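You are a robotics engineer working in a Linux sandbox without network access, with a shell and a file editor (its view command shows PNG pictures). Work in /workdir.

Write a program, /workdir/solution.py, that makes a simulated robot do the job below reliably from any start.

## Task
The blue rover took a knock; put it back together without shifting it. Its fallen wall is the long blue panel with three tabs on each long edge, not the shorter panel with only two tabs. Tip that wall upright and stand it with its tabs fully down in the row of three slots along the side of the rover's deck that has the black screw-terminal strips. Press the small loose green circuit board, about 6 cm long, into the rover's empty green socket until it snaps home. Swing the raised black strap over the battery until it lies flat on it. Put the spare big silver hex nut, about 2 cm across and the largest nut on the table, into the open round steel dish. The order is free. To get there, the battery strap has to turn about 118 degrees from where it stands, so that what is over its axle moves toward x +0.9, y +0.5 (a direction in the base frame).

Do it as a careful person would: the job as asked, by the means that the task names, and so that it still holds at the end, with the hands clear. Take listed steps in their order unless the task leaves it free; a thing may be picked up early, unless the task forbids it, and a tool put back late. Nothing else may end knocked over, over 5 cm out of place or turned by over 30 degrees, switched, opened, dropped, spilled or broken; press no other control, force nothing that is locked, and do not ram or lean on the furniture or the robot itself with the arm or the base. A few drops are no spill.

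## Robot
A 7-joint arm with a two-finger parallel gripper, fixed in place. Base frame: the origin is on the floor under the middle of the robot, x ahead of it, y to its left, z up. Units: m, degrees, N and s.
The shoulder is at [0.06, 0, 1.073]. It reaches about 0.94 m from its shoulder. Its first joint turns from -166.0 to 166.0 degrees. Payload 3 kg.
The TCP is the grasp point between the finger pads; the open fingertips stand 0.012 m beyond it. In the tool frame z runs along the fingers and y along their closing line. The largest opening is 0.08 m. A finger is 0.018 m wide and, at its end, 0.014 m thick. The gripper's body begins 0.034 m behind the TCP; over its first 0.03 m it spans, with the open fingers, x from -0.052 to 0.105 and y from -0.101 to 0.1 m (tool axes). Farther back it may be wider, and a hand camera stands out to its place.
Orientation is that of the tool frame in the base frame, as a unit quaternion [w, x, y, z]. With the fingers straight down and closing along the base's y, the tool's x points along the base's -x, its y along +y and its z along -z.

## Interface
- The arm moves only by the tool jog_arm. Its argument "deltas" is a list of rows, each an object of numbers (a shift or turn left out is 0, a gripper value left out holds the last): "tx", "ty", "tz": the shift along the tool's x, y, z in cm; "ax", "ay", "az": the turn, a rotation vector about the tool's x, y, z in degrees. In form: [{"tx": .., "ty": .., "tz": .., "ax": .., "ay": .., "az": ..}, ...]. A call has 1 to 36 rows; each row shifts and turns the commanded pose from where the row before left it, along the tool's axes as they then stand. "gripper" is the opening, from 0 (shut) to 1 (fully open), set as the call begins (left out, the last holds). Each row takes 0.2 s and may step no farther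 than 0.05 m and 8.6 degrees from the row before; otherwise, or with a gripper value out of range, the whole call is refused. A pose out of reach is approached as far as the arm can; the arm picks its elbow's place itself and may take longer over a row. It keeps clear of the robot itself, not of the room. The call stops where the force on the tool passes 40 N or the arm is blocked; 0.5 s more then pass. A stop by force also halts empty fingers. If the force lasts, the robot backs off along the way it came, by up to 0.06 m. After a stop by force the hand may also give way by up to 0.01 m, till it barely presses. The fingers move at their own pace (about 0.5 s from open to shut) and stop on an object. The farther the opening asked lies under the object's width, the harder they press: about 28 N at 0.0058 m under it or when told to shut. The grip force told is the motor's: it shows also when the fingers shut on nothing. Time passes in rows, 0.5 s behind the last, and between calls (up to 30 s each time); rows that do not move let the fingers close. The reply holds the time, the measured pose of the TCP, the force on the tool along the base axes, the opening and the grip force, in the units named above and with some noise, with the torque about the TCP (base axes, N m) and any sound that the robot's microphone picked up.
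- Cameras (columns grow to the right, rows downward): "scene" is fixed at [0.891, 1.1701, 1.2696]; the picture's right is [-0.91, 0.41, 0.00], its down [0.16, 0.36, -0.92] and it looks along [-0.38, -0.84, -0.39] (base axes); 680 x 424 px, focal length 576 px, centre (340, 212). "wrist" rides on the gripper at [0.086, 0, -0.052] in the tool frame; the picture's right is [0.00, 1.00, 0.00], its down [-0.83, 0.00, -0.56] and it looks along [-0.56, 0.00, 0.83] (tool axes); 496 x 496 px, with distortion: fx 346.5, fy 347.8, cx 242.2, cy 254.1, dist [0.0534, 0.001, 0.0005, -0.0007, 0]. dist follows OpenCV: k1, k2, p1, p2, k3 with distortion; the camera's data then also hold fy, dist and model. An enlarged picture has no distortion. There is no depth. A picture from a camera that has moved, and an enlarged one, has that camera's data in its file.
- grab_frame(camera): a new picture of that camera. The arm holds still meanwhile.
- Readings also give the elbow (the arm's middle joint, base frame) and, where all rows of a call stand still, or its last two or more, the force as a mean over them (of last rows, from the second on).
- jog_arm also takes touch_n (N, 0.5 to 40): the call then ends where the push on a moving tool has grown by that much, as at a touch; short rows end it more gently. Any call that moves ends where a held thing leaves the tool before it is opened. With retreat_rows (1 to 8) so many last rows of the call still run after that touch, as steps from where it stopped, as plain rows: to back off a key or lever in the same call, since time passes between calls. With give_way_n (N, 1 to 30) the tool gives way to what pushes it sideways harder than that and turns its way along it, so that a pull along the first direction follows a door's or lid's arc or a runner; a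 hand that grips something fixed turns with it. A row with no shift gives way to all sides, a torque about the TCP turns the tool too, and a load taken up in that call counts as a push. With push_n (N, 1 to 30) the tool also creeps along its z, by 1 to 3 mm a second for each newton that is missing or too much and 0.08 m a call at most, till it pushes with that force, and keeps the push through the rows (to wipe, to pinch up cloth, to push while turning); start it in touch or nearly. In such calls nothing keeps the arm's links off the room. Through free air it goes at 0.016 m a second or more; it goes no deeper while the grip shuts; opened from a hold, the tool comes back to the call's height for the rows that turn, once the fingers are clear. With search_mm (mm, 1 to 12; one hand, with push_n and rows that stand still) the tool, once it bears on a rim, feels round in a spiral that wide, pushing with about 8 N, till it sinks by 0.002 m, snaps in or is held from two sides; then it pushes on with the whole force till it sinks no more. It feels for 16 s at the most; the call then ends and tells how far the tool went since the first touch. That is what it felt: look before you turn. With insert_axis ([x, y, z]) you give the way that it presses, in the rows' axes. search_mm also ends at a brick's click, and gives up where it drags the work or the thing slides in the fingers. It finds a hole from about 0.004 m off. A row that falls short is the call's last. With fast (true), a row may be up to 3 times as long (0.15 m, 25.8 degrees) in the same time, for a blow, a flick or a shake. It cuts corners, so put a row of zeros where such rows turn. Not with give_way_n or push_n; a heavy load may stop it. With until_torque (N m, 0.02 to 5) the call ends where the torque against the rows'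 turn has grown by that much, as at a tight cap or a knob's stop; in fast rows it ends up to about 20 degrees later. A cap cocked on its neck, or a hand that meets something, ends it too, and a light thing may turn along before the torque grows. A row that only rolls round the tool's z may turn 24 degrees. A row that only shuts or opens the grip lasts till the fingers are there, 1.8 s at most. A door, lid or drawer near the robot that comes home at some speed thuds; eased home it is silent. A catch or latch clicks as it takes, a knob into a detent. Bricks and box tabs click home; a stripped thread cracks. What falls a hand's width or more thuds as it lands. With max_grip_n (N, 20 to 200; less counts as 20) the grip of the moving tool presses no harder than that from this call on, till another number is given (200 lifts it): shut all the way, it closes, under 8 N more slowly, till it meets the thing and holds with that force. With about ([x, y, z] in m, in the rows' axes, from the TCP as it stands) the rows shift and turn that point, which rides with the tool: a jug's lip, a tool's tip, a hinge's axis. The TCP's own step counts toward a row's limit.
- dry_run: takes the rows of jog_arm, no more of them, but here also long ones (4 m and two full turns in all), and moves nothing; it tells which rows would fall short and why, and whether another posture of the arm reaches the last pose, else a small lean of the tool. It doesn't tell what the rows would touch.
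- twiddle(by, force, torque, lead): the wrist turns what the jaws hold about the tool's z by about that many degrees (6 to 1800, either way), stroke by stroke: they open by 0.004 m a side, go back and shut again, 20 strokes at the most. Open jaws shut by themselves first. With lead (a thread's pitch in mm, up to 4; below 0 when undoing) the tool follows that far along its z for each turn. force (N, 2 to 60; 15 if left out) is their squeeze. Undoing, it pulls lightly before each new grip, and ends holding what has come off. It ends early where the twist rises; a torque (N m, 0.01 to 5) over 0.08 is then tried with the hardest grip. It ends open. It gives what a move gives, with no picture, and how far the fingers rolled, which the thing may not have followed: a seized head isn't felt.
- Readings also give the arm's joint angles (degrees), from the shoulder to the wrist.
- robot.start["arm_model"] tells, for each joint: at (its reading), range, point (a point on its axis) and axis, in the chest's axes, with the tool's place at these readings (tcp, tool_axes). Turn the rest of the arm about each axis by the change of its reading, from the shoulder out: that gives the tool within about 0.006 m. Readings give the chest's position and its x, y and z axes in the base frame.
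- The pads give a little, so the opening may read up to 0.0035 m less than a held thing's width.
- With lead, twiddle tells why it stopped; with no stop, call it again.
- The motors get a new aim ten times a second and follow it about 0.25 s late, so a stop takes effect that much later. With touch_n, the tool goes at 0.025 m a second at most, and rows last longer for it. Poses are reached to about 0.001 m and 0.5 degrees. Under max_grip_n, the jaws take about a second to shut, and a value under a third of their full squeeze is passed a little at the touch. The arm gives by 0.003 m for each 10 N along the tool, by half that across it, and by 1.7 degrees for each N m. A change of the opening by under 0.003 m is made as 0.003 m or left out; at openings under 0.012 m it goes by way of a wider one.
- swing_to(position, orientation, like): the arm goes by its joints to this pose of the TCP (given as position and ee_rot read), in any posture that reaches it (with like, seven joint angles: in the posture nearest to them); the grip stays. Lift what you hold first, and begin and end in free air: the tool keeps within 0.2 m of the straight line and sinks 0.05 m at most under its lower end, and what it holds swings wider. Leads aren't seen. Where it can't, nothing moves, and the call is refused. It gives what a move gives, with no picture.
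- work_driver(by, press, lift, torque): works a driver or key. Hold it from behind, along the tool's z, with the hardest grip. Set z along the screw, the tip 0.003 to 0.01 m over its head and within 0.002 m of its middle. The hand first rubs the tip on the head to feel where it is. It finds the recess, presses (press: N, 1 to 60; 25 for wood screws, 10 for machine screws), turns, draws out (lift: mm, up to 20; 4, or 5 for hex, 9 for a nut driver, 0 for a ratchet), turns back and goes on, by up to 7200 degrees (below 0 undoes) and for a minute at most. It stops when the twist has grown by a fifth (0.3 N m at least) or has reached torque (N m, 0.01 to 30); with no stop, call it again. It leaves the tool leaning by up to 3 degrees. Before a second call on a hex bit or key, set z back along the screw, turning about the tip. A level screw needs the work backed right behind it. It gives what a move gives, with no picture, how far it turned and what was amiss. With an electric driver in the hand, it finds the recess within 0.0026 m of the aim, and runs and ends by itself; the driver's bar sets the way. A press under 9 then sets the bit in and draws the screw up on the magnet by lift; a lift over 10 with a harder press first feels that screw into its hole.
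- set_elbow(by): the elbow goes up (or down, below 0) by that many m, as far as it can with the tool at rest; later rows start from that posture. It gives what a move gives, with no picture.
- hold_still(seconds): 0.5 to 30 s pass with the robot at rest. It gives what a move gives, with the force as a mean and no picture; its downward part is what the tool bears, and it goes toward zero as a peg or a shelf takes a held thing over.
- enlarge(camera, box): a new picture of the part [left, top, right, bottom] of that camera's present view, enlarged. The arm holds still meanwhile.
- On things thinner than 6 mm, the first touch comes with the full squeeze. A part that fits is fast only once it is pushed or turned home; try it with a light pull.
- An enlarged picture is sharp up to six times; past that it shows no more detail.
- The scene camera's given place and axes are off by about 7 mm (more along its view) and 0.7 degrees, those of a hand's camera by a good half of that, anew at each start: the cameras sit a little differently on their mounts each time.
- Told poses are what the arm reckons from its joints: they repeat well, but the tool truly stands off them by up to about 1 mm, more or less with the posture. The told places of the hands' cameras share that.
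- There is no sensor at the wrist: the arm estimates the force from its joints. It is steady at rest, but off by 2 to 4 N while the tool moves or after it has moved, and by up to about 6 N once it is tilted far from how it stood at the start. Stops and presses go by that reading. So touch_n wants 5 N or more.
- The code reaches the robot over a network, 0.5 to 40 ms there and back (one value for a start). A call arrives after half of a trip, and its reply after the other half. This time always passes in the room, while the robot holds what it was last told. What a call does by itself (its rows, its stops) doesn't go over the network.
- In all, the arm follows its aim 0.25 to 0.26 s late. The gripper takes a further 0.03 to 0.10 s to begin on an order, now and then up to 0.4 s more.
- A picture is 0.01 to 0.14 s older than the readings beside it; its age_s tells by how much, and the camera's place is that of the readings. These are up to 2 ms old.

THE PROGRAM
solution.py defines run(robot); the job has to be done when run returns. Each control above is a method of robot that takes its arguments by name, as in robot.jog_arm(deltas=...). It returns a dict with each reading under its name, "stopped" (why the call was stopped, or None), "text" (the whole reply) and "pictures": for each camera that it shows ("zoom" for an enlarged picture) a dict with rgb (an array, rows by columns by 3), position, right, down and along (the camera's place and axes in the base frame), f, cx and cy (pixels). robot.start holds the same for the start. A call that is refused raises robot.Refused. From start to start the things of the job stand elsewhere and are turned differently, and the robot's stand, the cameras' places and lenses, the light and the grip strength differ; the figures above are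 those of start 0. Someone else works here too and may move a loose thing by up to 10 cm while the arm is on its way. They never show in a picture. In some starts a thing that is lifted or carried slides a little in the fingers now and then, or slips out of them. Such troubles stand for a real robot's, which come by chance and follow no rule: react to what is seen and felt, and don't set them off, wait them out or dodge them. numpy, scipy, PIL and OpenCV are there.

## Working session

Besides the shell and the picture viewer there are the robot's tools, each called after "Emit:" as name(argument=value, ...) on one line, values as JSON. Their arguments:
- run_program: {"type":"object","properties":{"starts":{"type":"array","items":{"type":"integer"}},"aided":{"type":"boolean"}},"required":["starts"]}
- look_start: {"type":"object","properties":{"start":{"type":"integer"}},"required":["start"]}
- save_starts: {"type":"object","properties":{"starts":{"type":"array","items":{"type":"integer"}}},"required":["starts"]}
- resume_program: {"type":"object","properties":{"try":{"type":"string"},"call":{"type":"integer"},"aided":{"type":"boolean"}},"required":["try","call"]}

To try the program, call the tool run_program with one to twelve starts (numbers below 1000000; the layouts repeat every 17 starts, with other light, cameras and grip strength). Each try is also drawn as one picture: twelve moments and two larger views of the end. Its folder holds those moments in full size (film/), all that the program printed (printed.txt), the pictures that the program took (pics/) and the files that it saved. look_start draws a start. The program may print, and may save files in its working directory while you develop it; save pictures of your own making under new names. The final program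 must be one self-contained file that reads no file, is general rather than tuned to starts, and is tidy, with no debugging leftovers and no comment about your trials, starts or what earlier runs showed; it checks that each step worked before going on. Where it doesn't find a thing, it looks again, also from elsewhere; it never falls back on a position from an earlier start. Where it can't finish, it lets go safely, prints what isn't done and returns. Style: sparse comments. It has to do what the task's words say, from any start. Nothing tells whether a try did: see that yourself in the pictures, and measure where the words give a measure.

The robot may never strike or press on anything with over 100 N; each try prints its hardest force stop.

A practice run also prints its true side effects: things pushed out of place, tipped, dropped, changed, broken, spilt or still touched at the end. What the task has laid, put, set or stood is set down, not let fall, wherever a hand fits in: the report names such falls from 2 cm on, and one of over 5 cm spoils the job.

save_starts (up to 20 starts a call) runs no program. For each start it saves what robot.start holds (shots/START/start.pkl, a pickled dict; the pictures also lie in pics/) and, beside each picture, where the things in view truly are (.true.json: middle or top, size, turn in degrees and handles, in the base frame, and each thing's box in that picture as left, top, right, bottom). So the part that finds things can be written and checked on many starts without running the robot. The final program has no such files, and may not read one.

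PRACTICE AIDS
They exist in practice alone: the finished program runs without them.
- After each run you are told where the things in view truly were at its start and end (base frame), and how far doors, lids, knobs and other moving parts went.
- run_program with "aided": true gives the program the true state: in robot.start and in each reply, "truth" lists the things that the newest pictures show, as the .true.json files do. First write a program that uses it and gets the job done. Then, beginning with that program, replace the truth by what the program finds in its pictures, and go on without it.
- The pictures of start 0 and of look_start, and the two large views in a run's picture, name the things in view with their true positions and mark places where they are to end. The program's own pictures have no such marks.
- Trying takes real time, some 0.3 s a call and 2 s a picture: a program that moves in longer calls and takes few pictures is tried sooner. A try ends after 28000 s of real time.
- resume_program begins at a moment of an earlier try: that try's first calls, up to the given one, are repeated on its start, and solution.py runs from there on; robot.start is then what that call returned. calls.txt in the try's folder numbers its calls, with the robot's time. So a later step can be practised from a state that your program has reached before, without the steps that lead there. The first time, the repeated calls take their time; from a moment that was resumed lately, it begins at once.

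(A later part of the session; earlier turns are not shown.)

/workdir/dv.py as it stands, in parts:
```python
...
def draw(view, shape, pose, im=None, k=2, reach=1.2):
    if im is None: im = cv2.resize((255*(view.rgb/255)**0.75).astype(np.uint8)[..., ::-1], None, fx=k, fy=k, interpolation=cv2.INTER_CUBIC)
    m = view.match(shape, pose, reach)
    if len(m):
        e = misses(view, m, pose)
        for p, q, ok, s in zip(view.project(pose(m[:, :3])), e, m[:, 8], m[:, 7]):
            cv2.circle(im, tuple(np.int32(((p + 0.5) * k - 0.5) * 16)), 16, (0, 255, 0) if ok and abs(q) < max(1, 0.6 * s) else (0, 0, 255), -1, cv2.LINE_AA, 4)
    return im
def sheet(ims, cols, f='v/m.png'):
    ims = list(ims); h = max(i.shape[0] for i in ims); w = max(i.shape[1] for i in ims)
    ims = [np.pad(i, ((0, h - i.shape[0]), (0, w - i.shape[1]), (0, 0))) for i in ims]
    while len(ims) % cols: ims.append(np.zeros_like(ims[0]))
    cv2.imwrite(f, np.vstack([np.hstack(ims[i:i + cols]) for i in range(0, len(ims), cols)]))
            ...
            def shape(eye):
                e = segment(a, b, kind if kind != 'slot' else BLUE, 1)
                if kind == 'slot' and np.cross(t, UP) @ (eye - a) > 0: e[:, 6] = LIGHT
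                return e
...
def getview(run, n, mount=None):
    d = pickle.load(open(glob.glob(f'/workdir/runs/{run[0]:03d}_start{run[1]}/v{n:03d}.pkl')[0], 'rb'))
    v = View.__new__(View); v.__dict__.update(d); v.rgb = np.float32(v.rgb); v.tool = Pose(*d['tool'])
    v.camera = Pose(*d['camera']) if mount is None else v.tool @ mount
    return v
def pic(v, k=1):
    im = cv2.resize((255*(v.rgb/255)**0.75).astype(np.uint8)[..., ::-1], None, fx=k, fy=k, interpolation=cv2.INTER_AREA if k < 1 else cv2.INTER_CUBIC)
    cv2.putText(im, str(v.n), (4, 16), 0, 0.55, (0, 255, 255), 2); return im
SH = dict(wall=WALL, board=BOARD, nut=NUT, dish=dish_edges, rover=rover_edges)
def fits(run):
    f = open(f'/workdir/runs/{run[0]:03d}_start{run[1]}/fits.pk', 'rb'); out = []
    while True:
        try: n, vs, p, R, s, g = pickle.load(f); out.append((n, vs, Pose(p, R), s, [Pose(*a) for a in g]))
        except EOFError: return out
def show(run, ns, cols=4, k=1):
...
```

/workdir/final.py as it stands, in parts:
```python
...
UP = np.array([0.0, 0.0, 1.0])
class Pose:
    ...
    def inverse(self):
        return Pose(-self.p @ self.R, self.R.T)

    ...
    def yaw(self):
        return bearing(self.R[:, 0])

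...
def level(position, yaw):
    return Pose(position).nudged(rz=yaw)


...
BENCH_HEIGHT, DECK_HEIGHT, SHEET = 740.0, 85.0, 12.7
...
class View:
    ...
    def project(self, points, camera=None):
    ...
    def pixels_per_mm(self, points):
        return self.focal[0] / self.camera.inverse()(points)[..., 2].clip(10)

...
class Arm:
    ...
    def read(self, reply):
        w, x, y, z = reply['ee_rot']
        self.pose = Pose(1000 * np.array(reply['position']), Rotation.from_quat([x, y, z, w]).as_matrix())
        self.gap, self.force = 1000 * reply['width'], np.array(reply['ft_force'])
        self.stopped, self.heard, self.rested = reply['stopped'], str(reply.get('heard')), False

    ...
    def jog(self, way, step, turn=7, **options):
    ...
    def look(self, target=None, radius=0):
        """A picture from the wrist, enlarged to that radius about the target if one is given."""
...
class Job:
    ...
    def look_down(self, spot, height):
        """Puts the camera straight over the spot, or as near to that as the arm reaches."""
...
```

View /workdir/v/m.png

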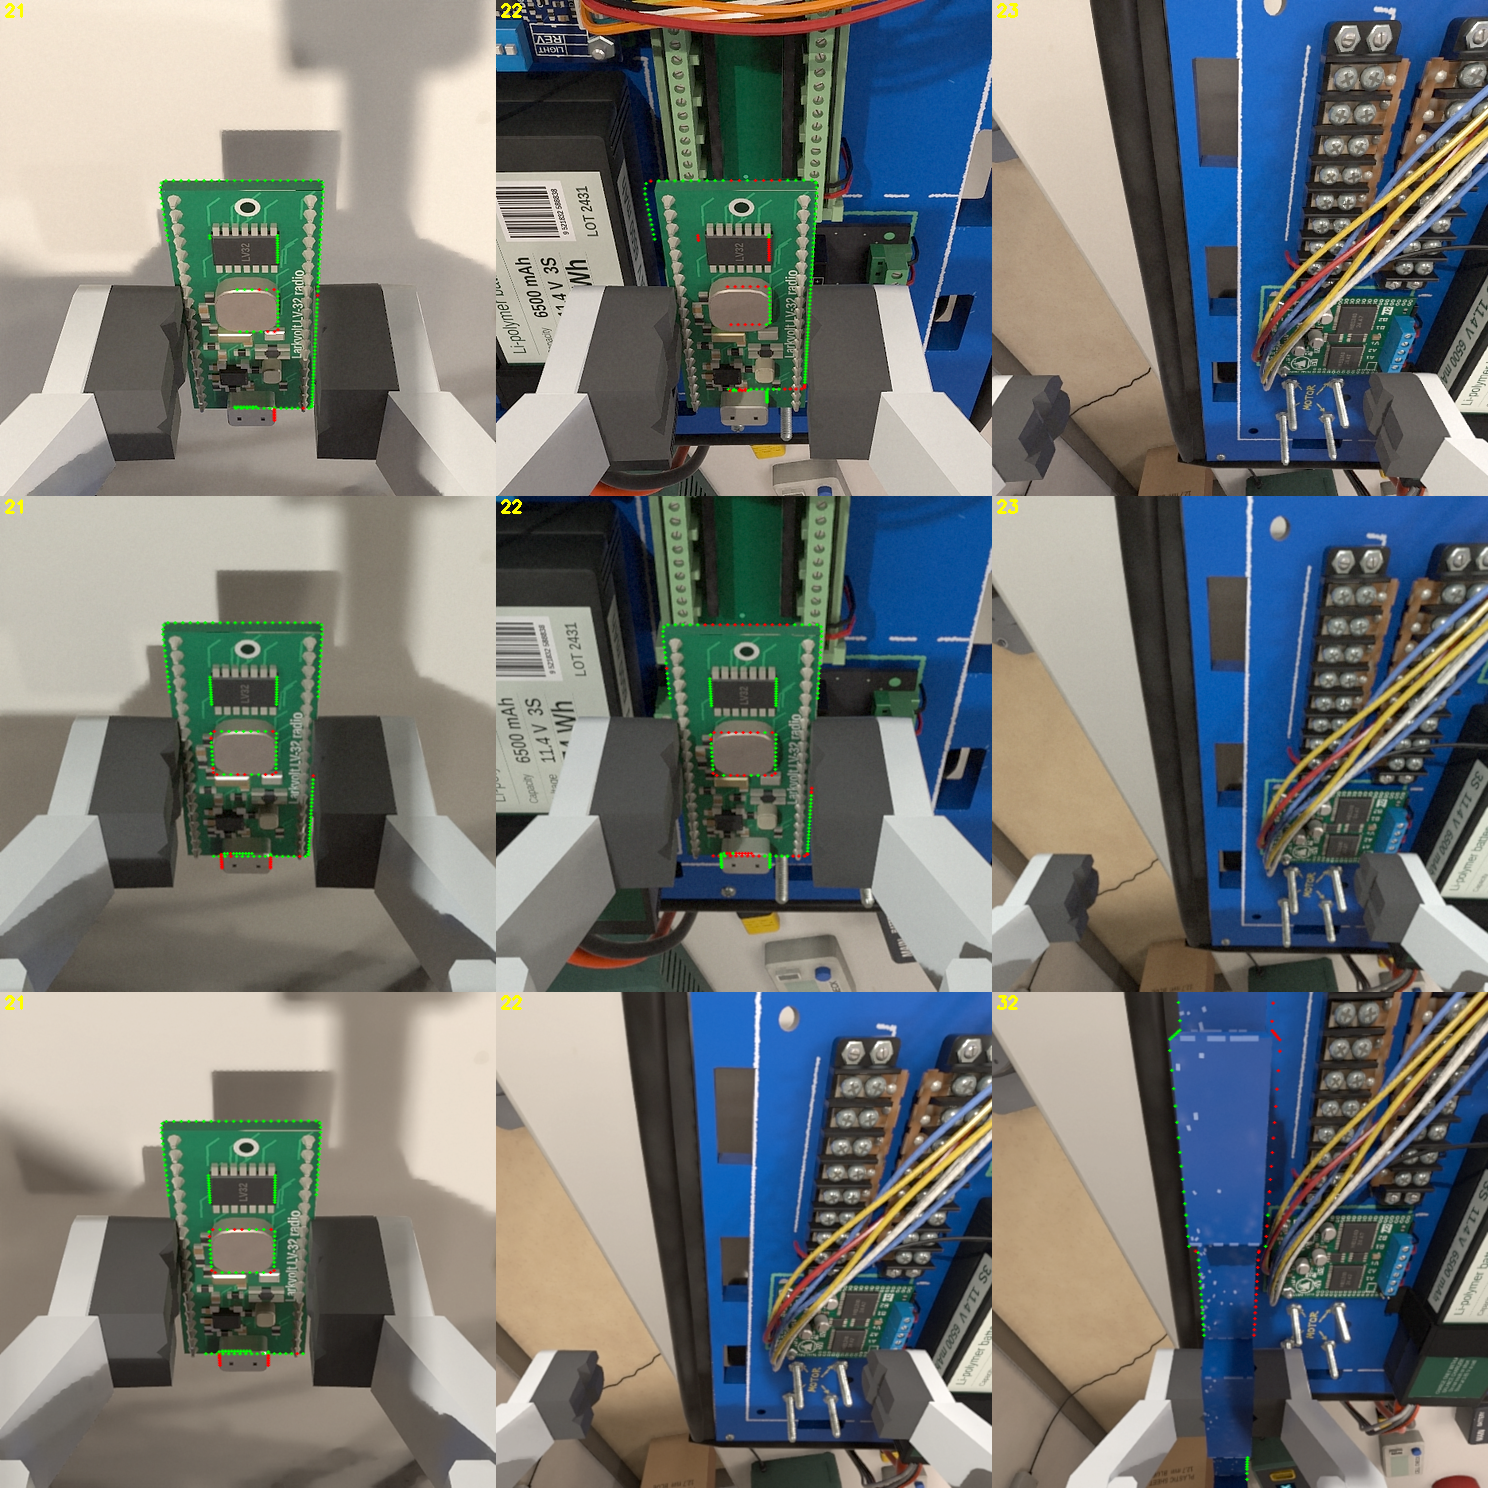

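```bash
cd /workdir && for s in 2 6 7 8; do echo "== $s"; grep -v "fit \|locate\|still_there\|grip (" runs/015_start$s/trace.txt | sed 's/stopped in row \([0-9]*\): the force.*/T\1/' | cut -c1-150; done
```

```text
== 2
v5 calibrate <[436.98 281.87 825.39] z[0. 0. 1.] yaw30.12> mount [ 86.3   -3.36 -48.44]
v5 lower 6.21 err [ 0.57  0.31 -6.21] [ 0.17 -0.19 -0.15] at [577.8 291.1 868.6] F[1.6 1.2 0.6] gap 0.0  T11
v5 press (8,) at [577.8 291.1 868.5] F[ 0.  -0.1  7.1] gap 0.0  
v6 strap_is_flat () -> True
v6 shut_strap () -> None
v11 lower -0.49 err [ 0.51 -0.3   0.49] [-0.3   0.2  -0.04] at [332.1 614.1 752.9] F[2.3 0.  1.3] gap 29.6  
v12 lower 7.41 err [-0.14 -0.04 -7.41] [-0.02 -0.16 -0.04] at [282.8 718.6 759.8] F[0.9 0.9 1.9] gap 15.6  T9
v15 nut_is_in_dish () -> True
v15 stow_nut () -> None
v17 measure_rover <[0.02 0.33 0.04] z[0. 0. 1.] yaw-0.00>
v20 lower 3.81 err [ 0.66  0.42 -3.81] [ 0.17 -0.19 -0.1 ] at [374.4 545.  752.2] F[ 2.1 -0.9  1.1] gap 33.1  T13
v21 held_pose (board) -> <[-0.58  0.   10.62] z[-0. -0. -1.] yaw-179.88>
v22 held_pose (board) -> <[ 0.87  0.17 12.14] z[-0.05 -0.   -1.  ] yaw-179.80>
v22 settle err [ 0.03 -0.17 -0.1 ] [ 0.36 -0.07 -0.1 ]
v22 lower 3.60 err [ 0.5   0.22 -3.6 ] [ 0.26 -0.01 -0.2 ] at [568.9 411.6 860.5] F[2.  0.9 0.3] gap 19.5  T6
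v22 settle err [-0.44  0.13  0.13] [0.16 0.04 0.02]
v22 lower 5.77 err [-0.4   0.26 -5.77] [0.16 0.04 0.02] at [569.4 411.1 863.7] F[ 1.6 -1.4  1.2] gap 0.0  T6
v22 press (10,) at [569.7 411.3 863.3] F[-1.2 -3.8 10. ] gap 0.0  
v22 press (15,) at [569.9 411.3 863.2] F[-0.9 -3.3 13.3] gap 0.0  
  !! snap None at [569.4 411.2 862.3] F[-5.5 -6.8 20.6] gap 0.0 snap 
v22 press (20,) at [569.4 411.2 862.3] F[-5.5 -6.8 20.6] gap 0.0 snap 
v22 seat_board () -> None
v25 measure_rover <[ 0.11 -0.29 -0.35] z[0. 0. 1.] yaw-0.04>
v28 lower 4.60 err [-4.01  0.09 -2.29] [-0.12  0.07  0.07] at [241.1 550.  817.4] F[ 0.2  0.9 -1.6] gap 36.3  T6
v28 tip_wall () -> None
v31 lower 0.81 err [ 0.05  0.08 -0.81] [ 0.2  -0.11  0.11] at [236.2 538.7 809. ] F[ 1.4 -0.9  0.6] gap 40.2  
v32 held_pose (wall) -> <[ 0.39  0.07 33.15] z[-0. -1.  0.] yaw179.97>
v33 held_pose (wall) -> <[ 1.77 -0.05 34.16] z[ 0. -1.  0.] yaw-179.86>
v33 settle err [ 0.08 -0.08  0.15] [ 0.15 -0.05 -0.04]
v33 lower 17.15 err [ -1.07   0.05 -17.12] [ 0.06  0.26 -0.19] at [440.9 275.5 897.7] F[ 1.3  1.  -0.2] gap 12.5  T4
v33 settle err [0.19 0.23 0.04] [ 0.15 -0.05 -0.04]
v33 lower 15.85 err [ -0.91   0.58 -15.83] [-0.04  0.32 -0.13] at [440.7 275.5 896.4] F[ 1.3 -0.1 -1.2] gap 12.5  T6
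v33 settle err [ 0.17 -0.28  0.74] [-0.03  0.32  0.12]
v33 lower 14.85 err [ -0.7   -0.49 -14.83] [0.02 0.42 0.12] at [440.9 275.8 895.4] F[ 1.3 -0.2  1.2] gap 12.5  T4
v33 settle err [-0.3   0.16  0.16] [-0.1   0.22 -0.19]
v33 lower 17.95 err [ -0.44   0.09 -17.95] [ 0.15  0.2  -0.39] at [441.  275.4 898.5] F[ 1.1 -0.7  1.1] gap 12.5  T4
v33 settle err [0.14 0.06 0.34] [ 0.15 -0.05  0.12]
v33 lower 17.55 err [ -1.11  -0.08 -17.52] [-0.11 -0.04  0.13] at [440.4 276.1 898.1] F[0.6 0.2 1.8] gap 12.5  T4
stand_wall() RAISED Trouble('the tabs do not go into the slots')
== 6
v5 calibrate <[508.81 209.96 825.51] z[0. 0. 1.] yaw30.92> mount [ 86.55  -0.43 -51.8 ]
v5 lower 6.89 err [ 0.27  0.2  -6.89] [-0.22 -0.06  0.07] at [649.8 221.2 869.4] F[0.3 1.3 0.6] gap 0.0  T12
v5 press (8,) at [649.8 221.3 869.3] F[-1.9  0.3  7.6] gap 0.0  
v6 strap_is_flat () -> True
v6 shut_strap () -> None
v11 lower -0.91 err [ 0.17 -0.58  0.91] [0.02 0.16 0.22] at [404.3 543.7 752.6] F[-0.1  1.5 -0.8] gap 30.0  T12
v12 lower 7.39 err [-0.08 -0.28 -7.39] [-0.    0.   -0.19] at [341.  631.9 759.9] F[-0.1  1.2 -0.4] gap 15.8  T7
v15 nut_is_in_dish () -> True
v15 stow_nut () -> None
v17 measure_rover <[ 0.04  0.08 -0.1 ] z[0. 0. 1.] yaw0.01>
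v20 lower 4.19 err [ 0.16 -0.05 -4.19] [ 0.04  0.11 -0.07] at [444.6 474.3 752.7] F[ 0.6  0.9 -0.6] gap 33.3  T14
v21 held_pose (board) -> <[-0.04 -0.62 10.68] z[ 0. -0. -1.] yaw-179.86>
v22 held_pose (board) -> <[ 0.57 -0.49 10.37] z[-0.01 -0.   -1.  ] yaw179.90>
v22 settle err [-0.25  0.1   0.48] [-0.1   0.06  0.06]
v22 lower 5.62 err [ 0.28  0.19 -5.62] [-0.1   0.06  0.06] at [639.8 341.2 860.7] F[ 0.1  1.9 -1.4] gap 19.8  T7
v22 settle err [ 0.23 -0.09  0.01] [-0.1   0.06 -0.41]
v22 lower 6.39 err [-0.1   0.07 -6.39] [-0.04  0.16 -0.41] at [639.2 341.  864.3] F[ 1.4  0.9 -0.2] gap 0.0  T6
v22 press (10,) at [639.6 341.2 863.9] F[-2.7  0.  10.3] gap 0.0  
  !! snap None at [639.2 341.2 862.9] F[-4.3 -3.3 14.1] gap 0.0 snap 
v22 press (15,) at [639.2 341.2 862.9] F[-4.3 -3.3 14.1] gap 0.0 snap 
v22 seat_board () -> None
v25 measure_rover <[-0.18  1.93 -0.31] z[0. 0. 1.] yaw0.06>
v28 lower 4.20 err [-3.19  0.11 -2.76] [-0.03 -0.57 -0.08] at [311.7 482.2 817. ] F[ 2.2  0.5 -0.7] gap 36.6  T6
v28 tip_wall () -> None
v31 lower -0.01 err [-0.13  0.45  0.01] [-0.31 -0.09 -0.06] at [302.  478.  808.3] F[ 0.8  2.2 -1.5] gap 39.6  
v32 held_pose (wall) -> <[ 3.07 -0.66 33.42] z[-0.01 -1.   -0.  ] yaw179.57>
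v33 held_pose (wall) -> <[ 6.8  -0.68 32.32] z[-0.01 -1.   -0.  ] yaw179.61>
v33 settle err [0.25 0.07 0.09] [ 0.37 -0.32  0.02]
v33 lower 14.61 err [ -0.65   0.61 -14.6 ] [ 0.18  0.05 -0.08] at [515.6 200.2 893.5] F[0.5 1.2 1. ] gap 12.5  T7
v33 settle err [-0.03  0.26 -0.21] [ 0.28 -0.01 -0.08]
v33 lower 14.61 err [ -0.77   0.54 -14.6 ] [0.34 0.09 0.08] at [515.  199.7 893.5] F[ 1.   1.2 -0.6] gap 12.5  T6
v33 settle err [ 0.15  0.13 -0.01] [ 0.13 -0.05 -0.08]
v33 lower 14.21 err [  0.08   0.46 -14.21] [ 0.13 -0.05 -0.08] at [515.7 201.1 893.1] F[ 0.5  0.8 -0.7] gap 12.5  T5
v33 settle err [-0.29 -0.02 -0.  ] [ 0.08  0.1  -0.08]
v33 lower 14.51 err [ -0.65   0.01 -14.5 ] [0.08 0.1  0.08] at [515.5 199.2 893.4] F[ 0.3  1.2 -0.4] gap 12.5  T6
v33 settle err [ 0.55 -0.2   0.19] [-0.02  0.16  0.08]
v33 lower 14.51 err [ -0.38   0.78 -14.5 ] [-0.07  0.06  0.08] at [515.2 201.2 893.4] F[ 0.7  0.6 -0.2] gap 12.5  T7
stand_wall() RAISED Trouble('the tabs do not go into the slots')
== 7
v5 calibrate <[438.12 210.5  824.22] z[0. 0. 1.] yaw30.59> mount [ 89.05   5.2  -53.51]
v5 lower 7.38 err [ 0.26  0.16 -7.38] [-0.14  0.08  0.1 ] at [579.2 220.9 868.6] F[-1.3  1.1  2.1] gap 0.0  T11
v5 press (8,) at [579.2 220.9 868.6] F[-3.4  0.3  8.1] gap 0.0  
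v6 strap_is_flat () -> True
v6 shut_strap () -> None
v11 lower -0.02 err [ 0.18 -0.08  0.02] [ 0.02  0.16 -0.1 ] at [332.9 544.4 752.2] F[-1.2  1.7  2.6] gap 30.2  
v12 lower 8.18 err [-0.83 -0.73 -8.18] [-0.02 -0.16 -0.1 ] at [239.4 606.  759.4] F[-1.8 -0.5  1.6] gap 15.6  T7
v15 nut_is_in_dish () -> True
v15 stow_nut () -> None
v17 measure_rover <[-0.09 -0.74 -0.11] z[0. 0. 1.] yaw0.08>
v20 lower 5.08 err [ 0.4   0.97 -5.08] [0.04 0.11 0.04] at [375.  474.4 752.3] F[-2.2  0.2  1.6] gap 32.7  T13
v21 held_pose (board) -> <[-0.44 -0.32 11.65] z[ 0. -0. -1.] yaw-179.96>
v22 held_pose (board) -> <[ 0.67 -0.31 13.19] z[-0.03 -0.   -1.  ] yaw179.90>
v22 settle err [ 0.07  0.14 -0.38] [0.01 0.26 0.31]
v22 lower 3.68 err [ 0.62 -0.   -3.68] [0.01 0.26 0.31] at [569.4 340.7 860.3] F[0.5 1.9 1.2] gap 19.5  T8
v22 settle err [-0.28  0.05 -0.29] [0.31 0.09 0.25]
v22 lower 7.09 err [-0.08  0.51 -7.09] [0.31 0.09 0.25] at [569.8 340.4 863.7] F[-1.8  1.1  0.2] gap 0.0  T5
v22 press (10,) at [570.2 340.6 863.4] F[-1.5  0.  10.2] gap 0.0  
v22 press (15,) at [570.3 340.6 863.3] F[-2.8 -0.9 14.1] gap 0.0  
  !! snap None at [570.1 340.2 862.5] F[-4.7 -2.9 19.4] gap 0.0 snap 
v22 press (20,) at [570.1 340.2 862.5] F[-4.7 -2.9 19.4] gap 0.0 snap 
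v22 seat_board () -> None
v25 measure_rover <[-0.39  0.49 -0.4 ] z[0. 0. 1.] yaw0.04>
v28 lower 5.00 err [-4.11  0.22 -2.85] [ 0.23  0.04 -0.28] at [241.1 480.4 816.3] F[-0.5  1.   1.2] gap 36.5  T5
v28 tip_wall () -> None
v31 lower -0.72 err [ 0.03 -0.17  0.72] [ 0.01  0.26 -0.17] at [236.5 471.1 806.3] F[-0.7  0.8  1.6] gap 40.0  
v32 held_pose (wall) -> <[ 0.59 -0.33 31.52] z[-0. -1.  0.] yaw179.72>
v33 held_pose (wall) -> <[ 0.76 -0.3  30.6 ] z[-0. -1.  0.] yaw179.82>
v33 settle err [-0.01 -0.01  0.63] [-0.03 -0.05  0.19]
v33 lower 2.87 err [ 0.36  0.33 -2.87] [-0.01  0.21  0.19] at [441.6 204.9 878.6] F[-2.5  1.3  1.6] gap 12.6  T15
v33 press (8,) at [441.2 204.6 878.5] F[-1.8 -0.2  5.7] gap 12.6  
v34 stand_wall () -> None
== 8
v5 calibrate <[437.17 211.8  825.22] z[0. 0. 1.] yaw29.95> mount [ 83.79   2.99 -54.36]
v5 lower 6.58 err [ 0.48 -0.31 -6.58] [ 0.16  0.28 -0.18] at [578.4 220.1 868.8] F[ 1.1  0.4 -0.3] gap 0.0  T11
v5 press (8,) at [578.4 220.1 868.7] F[-1.9 -0.9  8. ] gap 0.0  
v6 strap_is_flat () -> True
v6 shut_strap () -> None
v14 lower 0.18 err [ 0.06 -0.39 -0.18] [0.06 0.1  0.02] at [291.4 453.  753.4] F[ 0.4 -0.8 -1.8] gap 30.2  
v15 lower 8.28 err [-0.   -0.73 -8.28] [0.06 0.1  0.02] at [280.1 636.9 760.5] F[ 0.4 -1.5 -2.2] gap 15.4  T7
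v18 nut_is_in_dish () -> True
v18 stow_nut () -> None
v20 measure_rover <[ 0.35  0.33 -0.03] z[0. 0. 1.] yaw0.06>
v23 lower 4.18 err [ 0.03 -0.95 -4.18] [ 0.26  0.02 -0.04] at [374.5 473.3 752.4] F[ 0.7 -0.8 -1.3] gap 32.5  T12
v24 held_pose (board) -> <[-0.33  0.23 11.2 ] z[ 0.01 -0.   -1.  ] yaw-179.20>
v25 held_pose (board) -> <[ 0.13  0.24 12.59] z[-0.07 -0.01 -1.  ] yaw-179.35>
v25 settle err [ 0.26 -0.18 -0.03] [-0.  0. -0.]
v25 lower 3.33 err [-0.33 -0.18 -3.33] [-0.  0. -0.] at [569.2 341.3 860.4] F[ 0.5  0.6 -1.4] gap 19.3  T8
v25 settle err [ 0.12  0.08 -0.3 ] [0.41 0.03 0.27]
v25 lower 6.30 err [ 0.34  0.09 -6.3 ] [0.41 0.03 0.27] at [569.6 341.5 864. ] F[ 0.1  0.1 -1.9] gap 0.0  T5
v25 press (10,) at [570.1 341.6 863.6] F[-2.3 -1.4 10.3] gap 0.0  
  !! snap None at [570.2 341.1 862.7] F[-3.7 -2.4 14. ] gap 0.0 snap 
v25 press (15,) at [570.2 341.1 862.7] F[-3.7 -2.4 14. ] gap 0.0 snap 
v25 seat_board () -> None
v28 measure_rover <[ 0.25 -0.88 -0.19] z[0. 0. 1.] yaw-0.04>
v31 lower 3.90 err [-3.27 -0.78 -2.13] [-0.06  0.06  0.44] at [240.3 479.6 816.8] F[ 0.6  1.3 -0.6] gap 36.4  T6
v31 tip_wall () -> None
v34 lower -0.72 err [0.65 0.71 0.72] [ 0.21  0.14 -0.2 ] at [232.3 476.7 807.3] F[2.2 1.1 0.6] gap 40.0  
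v35 held_pose (wall) -> <[ 1.26  0.33 30.74] z[ 0.01 -1.    0.  ] yaw-179.59>
v36 held_pose (wall) -> <[ 5.23  0.37 30.03] z[ 0.01 -1.    0.  ] yaw-179.50>
v36 settle err [0.02 0.15 0.08] [0.24 0.14 0.16]
v36 lower 15.82 err [  0.17   0.11 -15.82] [0.1  0.36 0.16] at [443.5 201.  892.2] F[ 0.9 -0.2 -3. ] gap 12.6  T4
v36 settle err [-0.01 -0.09 -0.02] [-0.13 -0.04 -0.15]
v36 lower 16.42 err [ -0.29   0.19 -16.42] [-0.13 -0.04 -0.15] at [443.2 200.3 892.8] F[ 1.6 -0.7 -2.8] gap 12.6  T4
v36 settle err [-0.2   0.82 -0.42] [0.02 0.   0.16]
v36 lower 16.32 err [  0.17   0.21 -16.32] [0.02 0.   0.16] at [444.2 201.4 892.7] F[-0.2  0.1 -3.1] gap 12.6  T4
v36 settle err [-0.18 -0.31 -0.02] [-0.27  0.17  0.01]
v36 lower 16.12 err [ -0.32  -0.65 -16.12] [-0.27  0.17  0.01] at [443.5 199.5 892.5] F[ 0.8  0.2 -1.4] gap 12.6  T4
v36 settle err [ 0.35 -0.   -0.12] [ 0.17 -0.21  0.01]
v36 lower 16.82 err [  0.36  -0.02 -16.82] [ 0.21 -0.37  0.01] at [442.9 201.8 893.2] F[ 0.7 -1.2 -3.7] gap 12.6  T3
stand_wall() RAISED Trouble('the tabs do not go into the slots')
```

```bash
cd /workdir && cat > t1.py <<'E'
from dv import *
ims=[]
for s,ns in ((2,(29,31,32,33)),(3,(28,30,31,32)),(7,(29,31,32,33))):
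    F=fits((15,s))
    for n in ns:
        v=getview((15,s),n); im=pic(v,1)
        for name,vs,p,sc,g in F:
            if n in vs and name!='rover': draw(v,SH[name],p,im,1)
        ims.append(cv2.resize(im,(496,496)))
sheet(ims,4)
show((15,4),range(6),3); import os; os.rename('v/m.png','v/m2.png')
sheet(ims,4)
E
python3 t1.py
```

```text
(no output)
```

View /workdir/v/m.png

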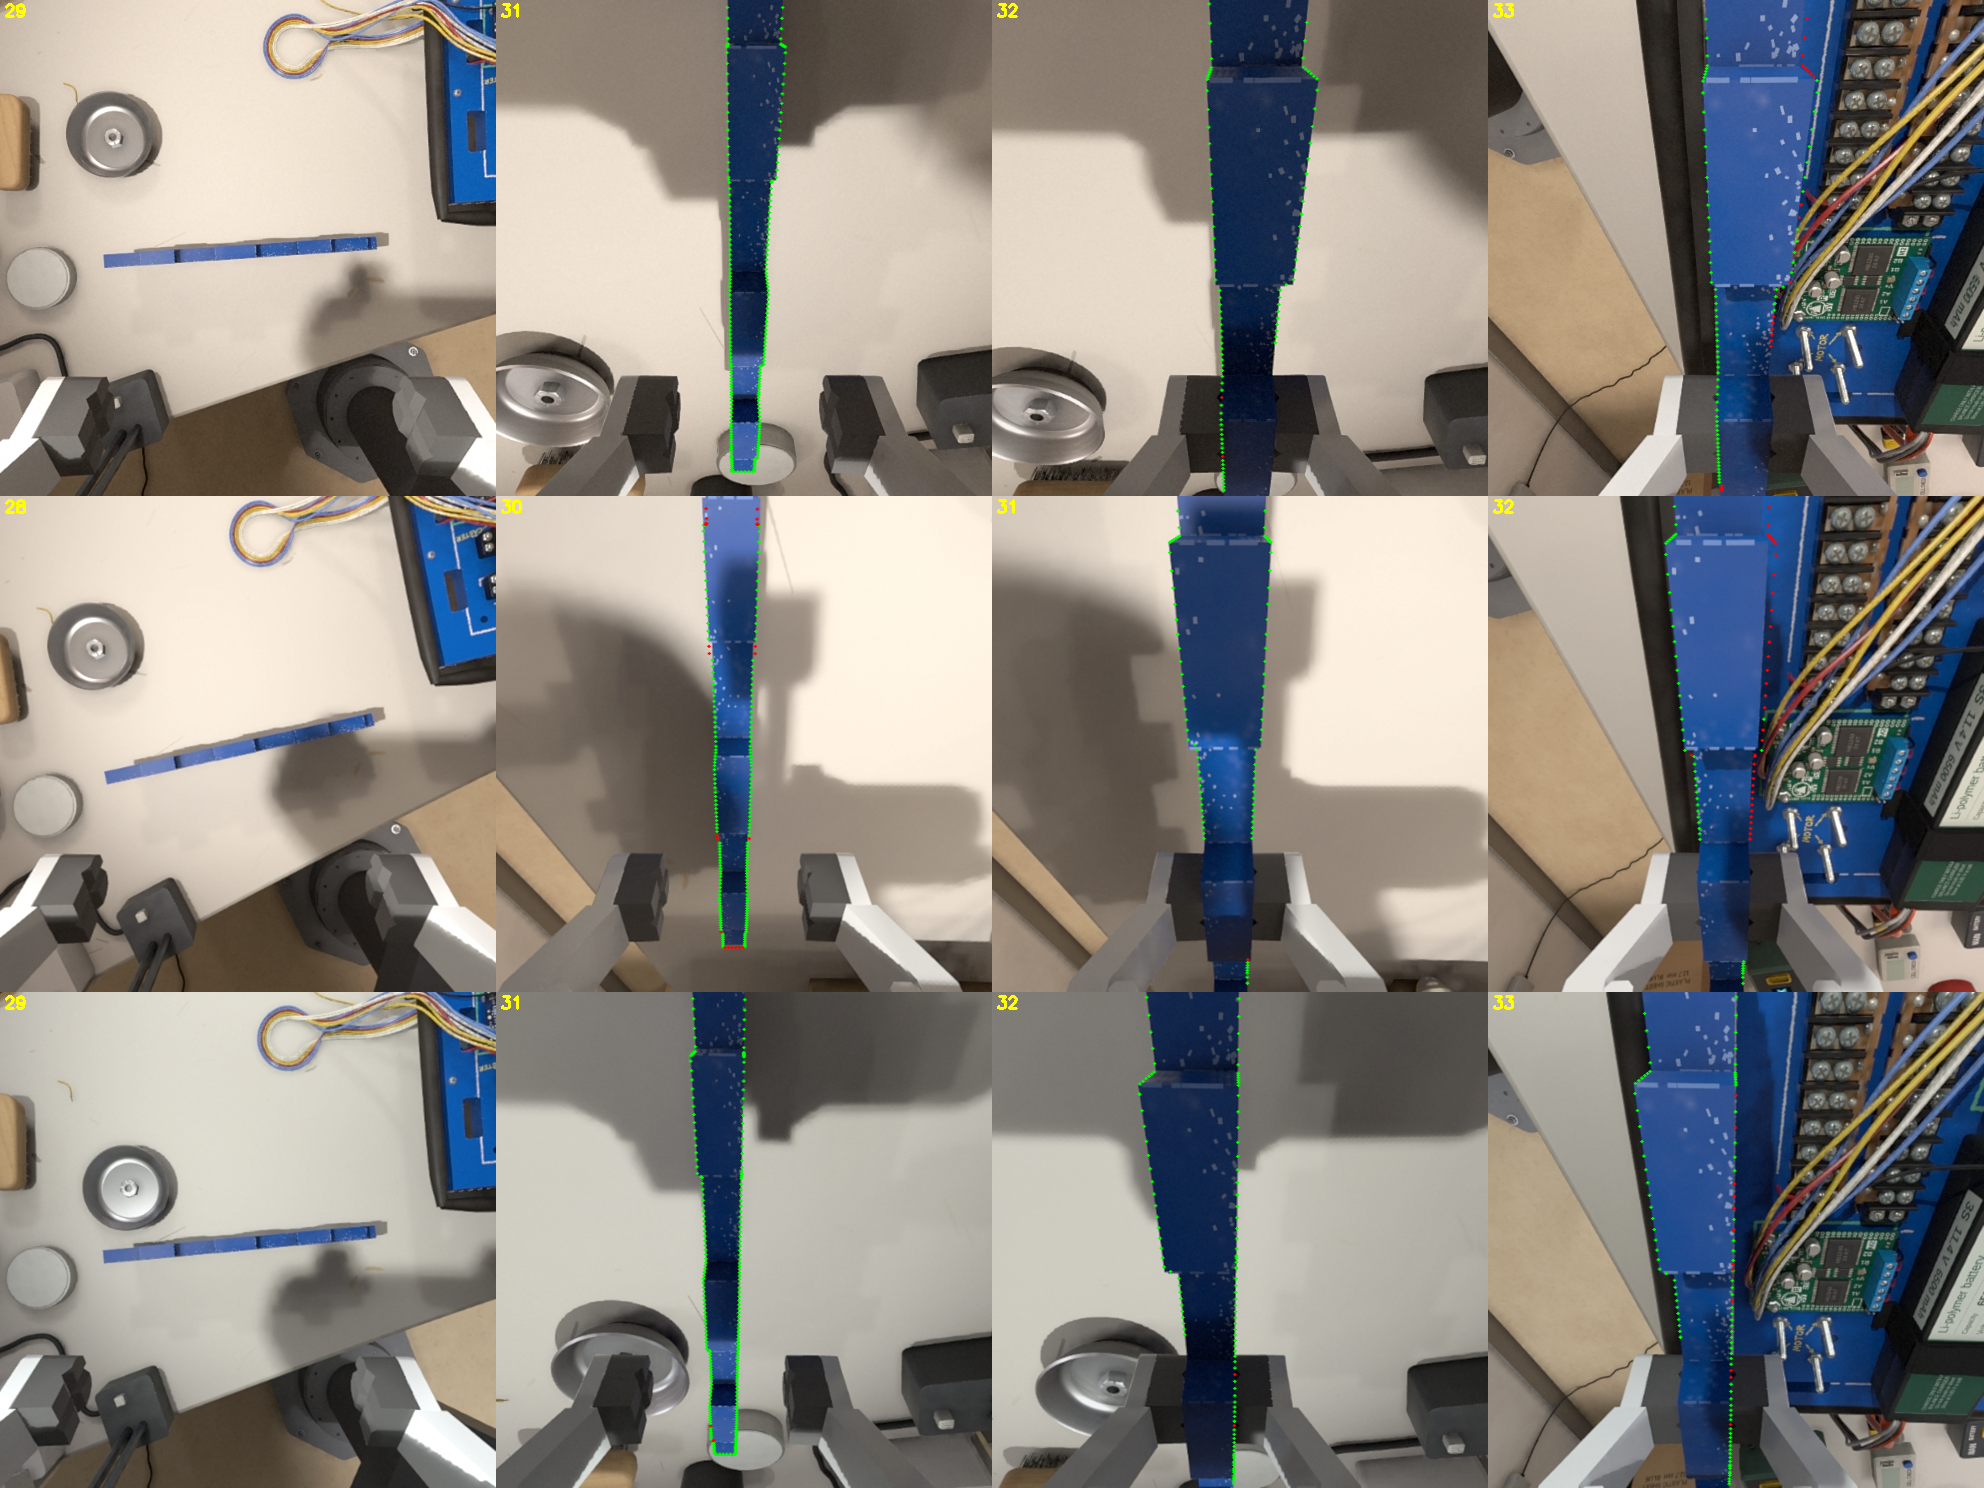

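View /workdir/v/m2.png

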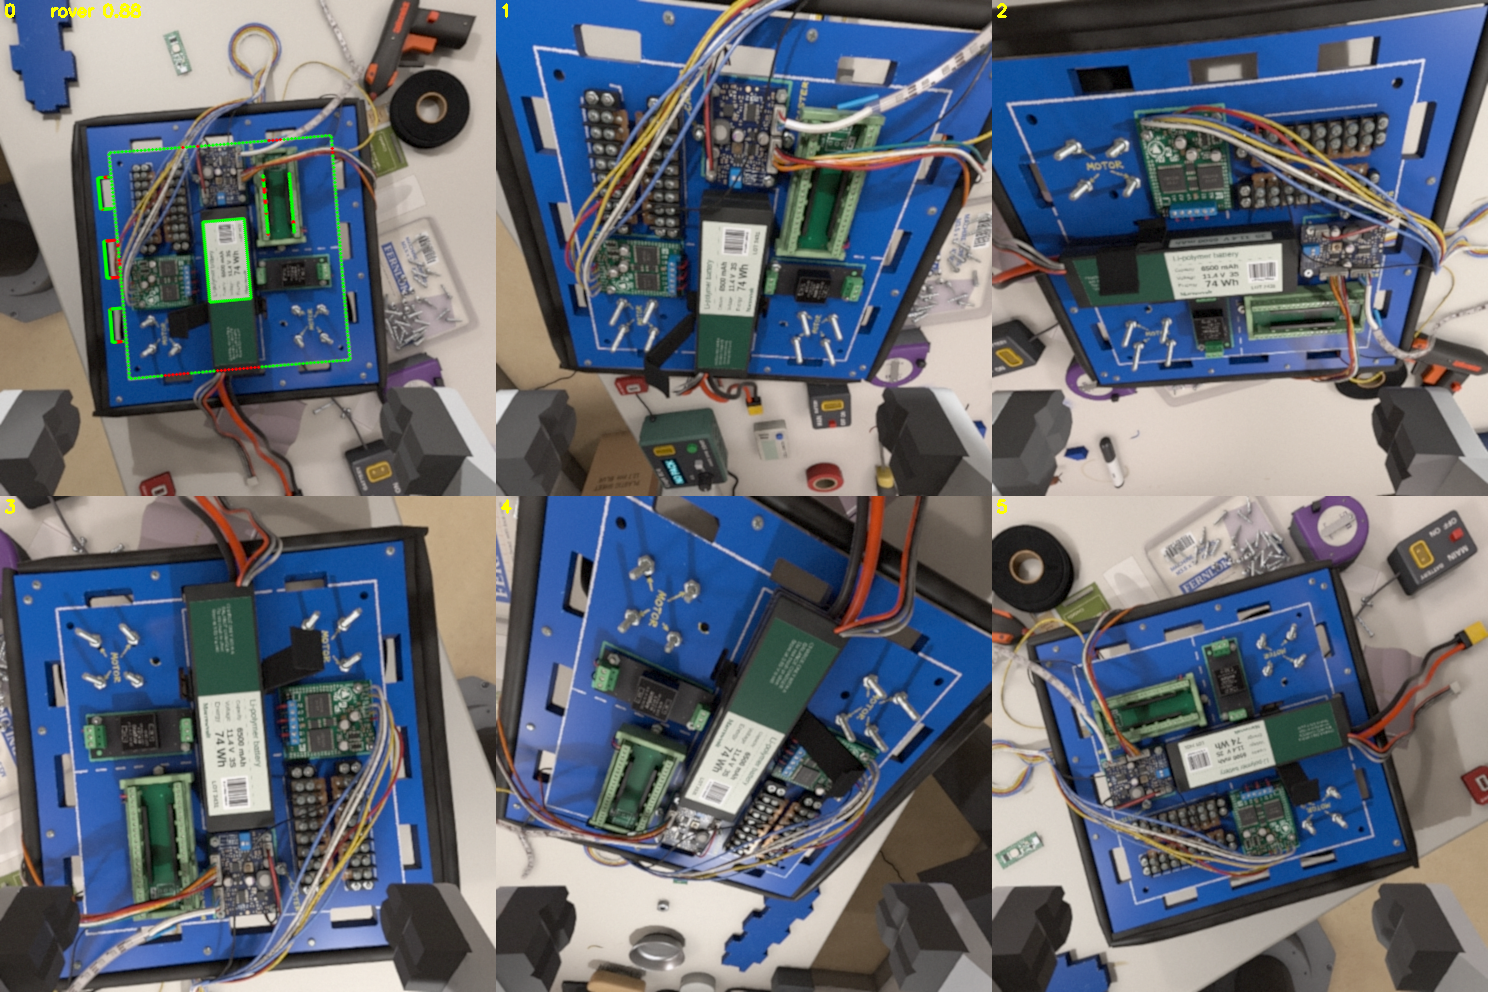

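```bash
cd /workdir && cat > t1.py <<'E'
from dv import *
for run,a,b in (((14,0),21,22),((15,1),21,22),((15,2),21,22),((15,5),21,22),((15,6),21,22),((15,7),21,22),((15,8),24,25)):
    A,B=getview(run,a),getview(run,b)
    p=[f for f in fits(run) if f[1]==[a]][0][2]
    out=[]
    for x in (-21,-14,8,20):
        c=A.project(p([(x,0,1.5)]))[0].astype(int)
        g=lambda v: cv2.cvtColor(v.rgb,cv2.COLOR_RGB2GRAY)
        t=g(A)[c[1]-18:c[1]+18,c[0]-45:c[0]+45]; r=cv2.matchTemplate(g(B)[c[1]-38:c[1]+38,c[0]-65:c[0]+65],t,cv2.TM_CCOEFF_NORMED)
        i,j=np.unravel_index(r.argmax(),r.shape)
        sub=lambda u,v,w:0.5*(u-w)/(u-2*v+w)
        out.append(f'({j-20+sub(*r[i,j-1:j+2]):.2f},{i-20+sub(*r[i-1:i+2,j]):.2f} {r.max():.2f})')
    print(run,A.focal,B.focal,A.centre-B.centre,A.pixels_per_mm(p.p).round(1),*out)
E
python3 t1.py; grep -n "" runs/015_start3/trace.txt | sed -n 28,36p | cut -c1-200;  sed -n 84,96p runs/015_start3/calls.txt; sed -n 84,96p runs/015_start5/calls.txt; sed -n 108,120p runs/015_start1/calls.txt
```

```text
(14, 0) [666. 666.] [658.6 658.6] [ 0.9 -4.2] 6.6 (-1.11,2.78 0.96) (-1.05,2.18 0.97) (-0.98,1.24 0.74) (-1.07,0.72 0.67)
(15, 1) [611.3 611.3] [609.1 609.1] [ 2.7 -1.5] 6.6 (-2.08,-0.02 0.96) (-2.28,-0.09 0.96) (-2.80,-0.60 0.76) (-3.02,-0.90 0.58)
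(15, 2) [646.5 646.5] [641.9 641.9] [ 5.3 -2.4] 6.6 (-5.47,1.04 0.94) (-5.51,0.87 0.95) (-5.47,0.25 0.62) (-5.78,-0.20 0.57)
(15, 5) [706.3 706.3] [697.9 697.9] [-2.9 -4. ] 6.6 (3.08,2.02 0.97) (3.05,1.49 0.97) (3.02,0.36 0.62) (2.46,-0.27 0.66)
(15, 6) [666. 666.] [663.8 663.8] [-2.8 -1.7] 6.6 (2.63,1.09 0.95) (2.75,1.02 0.98) (2.90,0.78 0.70) (2.94,0.55 0.64)
(15, 7) [695.7 695.7] [684.9 684.9] [ 8.5 -7.4] 6.7 (-7.99,4.97 0.97) (-7.99,4.27 0.97) (-7.92,2.99 0.74) (-8.11,2.13 0.71)
(15, 8) [668.7 668.7] [666.3 666.3] [-2.7 -0.7] 6.6 (2.55,0.25 0.95) (2.67,0.09 0.98) (2.89,-0.44 0.73) (2.47,-0.63 0.68)
28:   fit board v20 0.86 <[444.27 473.96 740.12] z[0. 0. 1.] yaw-44.86>
29:v20 still_there (board) -> True
30:v20 lower 4.38 err [ 0.86 -0.94 -4.38] [0.26 0.02 0.17] at [443.  473.9 751.7] F[ 0.9 -0.8  0.6] gap 32.9  stopped in row 14: the force on the tool changed by as much 
31:v20 grip (0) at [443.  473.9 751.7] F[ 0.7 -0.6  0.1] gap 19.6  
32:   fit board v21 0.74 <[443.71 473.71 770.1 ] z[-0.  0.  1.] yaw-44.57>
33:v21 held_pose (board) -> <[-0.78 -0.01 10.9 ] z[ 0. -0. -1.] yaw179.54>
34:  !! thud stopped in row 20: the held thing left the tool; the commanded pose is now the measured one at [639.9 341.5 945.1] F[ 1.3 -0.4  0.3] gap 0.0 thud stopped in row 20: the held thing left th
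35:seat_board() RAISED Trouble('a move ended early: stopped in row 20: the held thing left the tool; the commanded pose is now the measured one')
36:v21 grip (7.00) at [639.7 341.5 945. ] F[ 1.3 -0.4  0.2] gap 6.0  
84 109.4 s jog_arm
85 110.3 s jog_arm
86 111.7 s jog_arm
87 112.7 s hold_still
88 112.7 s enlarge
89 117.2 s jog_arm
90 118.1 s jog_arm
91 119.6 s jog_arm
92 122.3 s jog_arm
93 123.4 s hold_still
94 123.4 s grab_frame
95 123.4 s enlarge
96 123.4 s enlarge
84 108.7 s jog_arm
85 109.6 s jog_arm
86 110.8 s jog_arm
87 111.8 s hold_still
88 111.8 s enlarge
89 116.5 s jog_arm
90 117.5 s hold_still
91 117.6 s enlarge
92 119.2 s jog_arm
93 120.2 s jog_arm
94 121.5 s jog_arm
95 124.0 s jog_arm
96 125.0 s hold_still
108 140.3 s jog_arm
109 141.6 s jog_arm
110 142.6 s hold_still
111 142.6 s grab_frame
112 143.8 s jog_arm
113 145.7 s jog_arm
114 147.1 s jog_arm
115 149.9 s jog_arm
116 150.6 s jog_arm
117 151.9 s jog_arm
```

```bash
cd /workdir && cat > t1.py <<'E'
from dv import *
for run,a,b in (((14,0),21,22),((15,1),21,22),((15,2),21,22),((15,5),21,22),((15,6),21,22),((15,7),21,22),((15,8),24,25)):
    A,B=getview(run,a),getview(run,b)
    k=B.focal/A.focal
    M=np.array([[k[0],0,B.centre[0]-k[0]*A.centre[0]],[0,k[1],B.centre[1]-k[1]*A.centre[1]]])
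    B.rgb=cv2.warpAffine(B.rgb,M,B.rgb.shape[1::-1],flags=cv2.INTER_CUBIC|cv2.WARP_INVERSE_MAP)
    p=[f for f in fits(run) if f[1]==[a]][0][2]
    out=[]
    for x in (-21,-14,8,20):
        c=A.project(p([(x,0,1.5)]))[0].astype(int)
        g=lambda v: cv2.cvtColor(v.rgb,cv2.COLOR_RGB2GRAY)
        t=g(A)[c[1]-14:c[1]+14,c[0]-45:c[0]+45]; r=cv2.matchTemplate(g(B)[c[1]-34:c[1]+34,c[0]-65:c[0]+65],t,cv2.TM_CCOEFF_NORMED)
        i,j=np.unravel_index(r.argmax(),r.shape)
        sub=lambda u,v,w:0.5*(u-w)/(u-2*v+w)
        out.append(f'({j-20+sub(*r[i,j-1:j+2]):.2f},{i-20+sub(*r[i-1:i+2,j]):.2f} {r.max():.2f})')
    print(run,*out)
E
python3 t1.py
```

```text
(14, 0) (-0.15,-0.07 0.98) (-0.11,-0.02 0.98) (-0.02,-0.10 0.74) (-0.07,-0.11 0.72)
(15, 1) (0.46,-1.10 0.90) (0.24,-0.94 0.97) (-0.11,-1.15 0.77) (-0.26,-1.17 0.70)
(15, 2) (0.02,-0.15 0.98) (-0.01,-0.05 0.99) (-0.05,-0.41 0.58) (-0.07,-0.17 0.67)
(15, 5) (-0.01,-0.29 0.97) (-0.02,-0.08 0.99) (-0.08,-0.41 0.54) (-0.32,-0.30 0.70)
(15, 6) (-0.17,-0.15 0.97) (-0.08,-0.00 0.99) (0.04,-0.13 0.66) (0.12,-0.12 0.68)
(15, 7) (-0.13,-0.08 0.97) (-0.11,0.09 0.99) (-0.06,-0.06 0.70) (-0.05,-0.11 0.74)
(15, 8) (-0.17,-0.11 0.98) (-0.09,0.02 0.99) (0.09,-0.12 0.71) (0.10,-0.10 0.70)
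```

```bash
cd /workdir && cat > ex.py <<'E'
"""usage: python3 ex.py RUN START body.py  -> solution.py that resumes with the calibration of that run"""
import sys, re
from dv import *
run = (int(sys.argv[1]), int(sys.argv[2]))
v = getview(run, 7); m = v.tool.inverse() @ v.camera
t = re.search(r'calibrate <\[(.*?)\].*?yaw([-\d.]+)', open(f'runs/{run[0]:03d}_start{run[1]}/trace.txt').read())
head = f'''
def resume(robot):
    robot.start = dict(robot.start, pictures=robot.grab_frame(camera='wrist')['pictures'])
    robot.start.update({{k: v for k, v in robot.hold_still(seconds=0.5).items() if k != 'pictures'}})
    job = Job(robot)
    job.arm.mount = Pose({m.p.tolist()}, {m.R.tolist()})
    job.rover = level({[float(x) for x in t[1].split()]}, {t[2]})
    job.bench = job.rover.p[2] - DECK_HEIGHT
    return job
'''
open('solution.py', 'w').write(open('final.py').read() + open('hooks.py').read() + head + open(sys.argv[3]).read())
E
cat > x1.py <<'E'
def run(robot):
    job = resume(robot); arm = job.arm
    print(arm.pose.p, arm.gap)
    arm.read(robot.hold_still(seconds=20)); print('held 20 s', arm.gap)
    p0 = arm.aim
    for i in range(8):
        for d in ((0, 0, -15), (-40, 20, -15), (0, 0, 0)):
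            arm.jog([p0 + d], 10)
            if arm.stopped or arm.gap < 10: print('lost', i, d, arm.pose.p, arm.stopped); break
        else: continue
        break
    print(arm.gap)
    job.look_down(p0.p * [1, 1, 0] + 740 * UP, 200); arm.look()
E
python3 ex.py 15 3 x1.py
```

```text
(no output)
```

Emit:
resume_program(try="015_start3", call=88, aided=true)

```text
start 3: the program ran to its end; ended at 155 s after 19 calls; force stops 0; side effects: none; picture: runs/016_start3/film.png
truly, at the start (base frame, m): slotted wall panel middle [0.269, 0.447, 0.746], turned -60.0 degrees; far deck slots top [0.508, 0.211, 0.812], turned 120.0 degrees; rover chassis middle [0.574, 0.358, 0.805], turned 120.0 degrees; battery strap middle [0.61, 0.198, 0.88], turned to 120.0 degrees (shut -3.0, open 170.0); nut middle [0.403, 0.544, 0.744], turned 135.0 degrees; steel parts dish middle [0.359, 0.651, 0.752], turned -41.0 degrees; work lamp switch middle [0.113, 0.515, 0.774], slid to 0.008 (shut 0.0, open 0.008); alcohol pad tin middle [0.184, 0.651, 0.749], turned 135.0 degrees; work lamp cord middle [0.077, 0.63, 0.754]; work lamp plug middle [-0.002, 0.641, 0.782], turned 135.0 degrees; brass wool middle [0.17, 0.735, 0.76], slid to -0.0 (shut 0.0, open 0.011); brass wool pot middle [0.17, 0.735, 0.752], turned 135.0 degrees; nail brush middle [0.297, 0.735, 0.757], turned -155.0 degrees; soldering station plug middle [-0.076, 0.716, 0.782], turned 135.0 degrees; controller module middle [0.446, 0.474, 0.742], turned 135.0 degrees; wire offcut middle [0.379, 0.716, 0.741], turned -116.0 degrees
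truly, at the end (base frame, m): slotted wall panel middle [0.269, 0.447, 0.746], turned -60.0 degrees; rover chassis middle [0.574, 0.358, 0.805], turned 120.0 degrees; battery strap middle [0.651, 0.222, 0.852], turned to -0.4 degrees (shut -3.0, open 170.0); nut middle [0.36, 0.651, 0.751], turned 135.0 degrees; steel parts dish middle [0.359, 0.651, 0.752], turned -41.0 degrees; controller module middle [0.426, 0.481, 0.742], turned 135.0 degrees; timber stand middle [0.63, 0.251, 0.776], turned 120.0 degrees; mandrel card middle [0.713, 0.511, 0.742], turned 136.0 degrees; rover battery middle [0.636, 0.236, 0.839], turned 120.0 degrees; cutting bit card middle [0.735, 0.468, 0.743], turned 136.0 degrees; cordless glue gun middle [0.719, 0.605, 0.754], turned 96.0 degrees; wire offcut middle [0.557, 0.715, 0.741], turned 100.0 degrees; glue gun trigger middle [0.717, 0.601, 0.755], slid to -0.0 (shut 0.0, open 0.008); glue gun switch middle [0.716, 0.624, 0.773], slid to 0.0 (shut 0.0, open 0.008); zip bag middle [0.777, 0.419, 0.742], its own corners [[0.822, 0.436, 0.74], [0.789, 0.465, 0.74], [0.732, 0.402, 0.74], [0.763, 0.374, 0.74]], 100% lying open; hook-and-loop roll middle [0.768, 0.542, 0.747], turned 135.0 degrees
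truly, parts that move: battery strap turns from -3 (shut) to 170 (open) degrees: 120 at the start, -0.4 to 120 on the way, -0.4 at the end; work lamp switch slides from 0 (shut) to 8 (open) mm: 8 at the start, 8 to 8 on the way, 8 at the end; brass wool slides from 0 (shut) to 11 (open) mm: -0 at the start, -0 to -0 on the way, -0 at the end; drive wheel turns from 0 (shut) to 360 (open) degrees: 0 at the start, 0 to 0 on the way, 0 at the end; drive wheel turns from 0 (shut) to 360 (open) degrees: 0 at the start, 0 to 0 on the way, 0 at the end; drive wheel turns from 0 (shut) to 360 (open) degrees: 0 at the start, 0 to 0 on the way, 0 at the end; glue gun switch slides from 0 (shut) to 8 (open) mm: 0 at the start, 0 to 0 on the way, 0 at the end; glue gun trigger slides from 0 (shut) to 8 (open) mm: -0 at the start, -0 to -0 on the way, -0 at the end
[443.1 474.2 780.9] 19.599999999999998
held 20 s 19.599999999999998
lost 3 (0, 0, 0) [436.9 477.3 778.7] stopped in row 5: the held thing left the tool; the commanded pose is now the measured one
0.0
```

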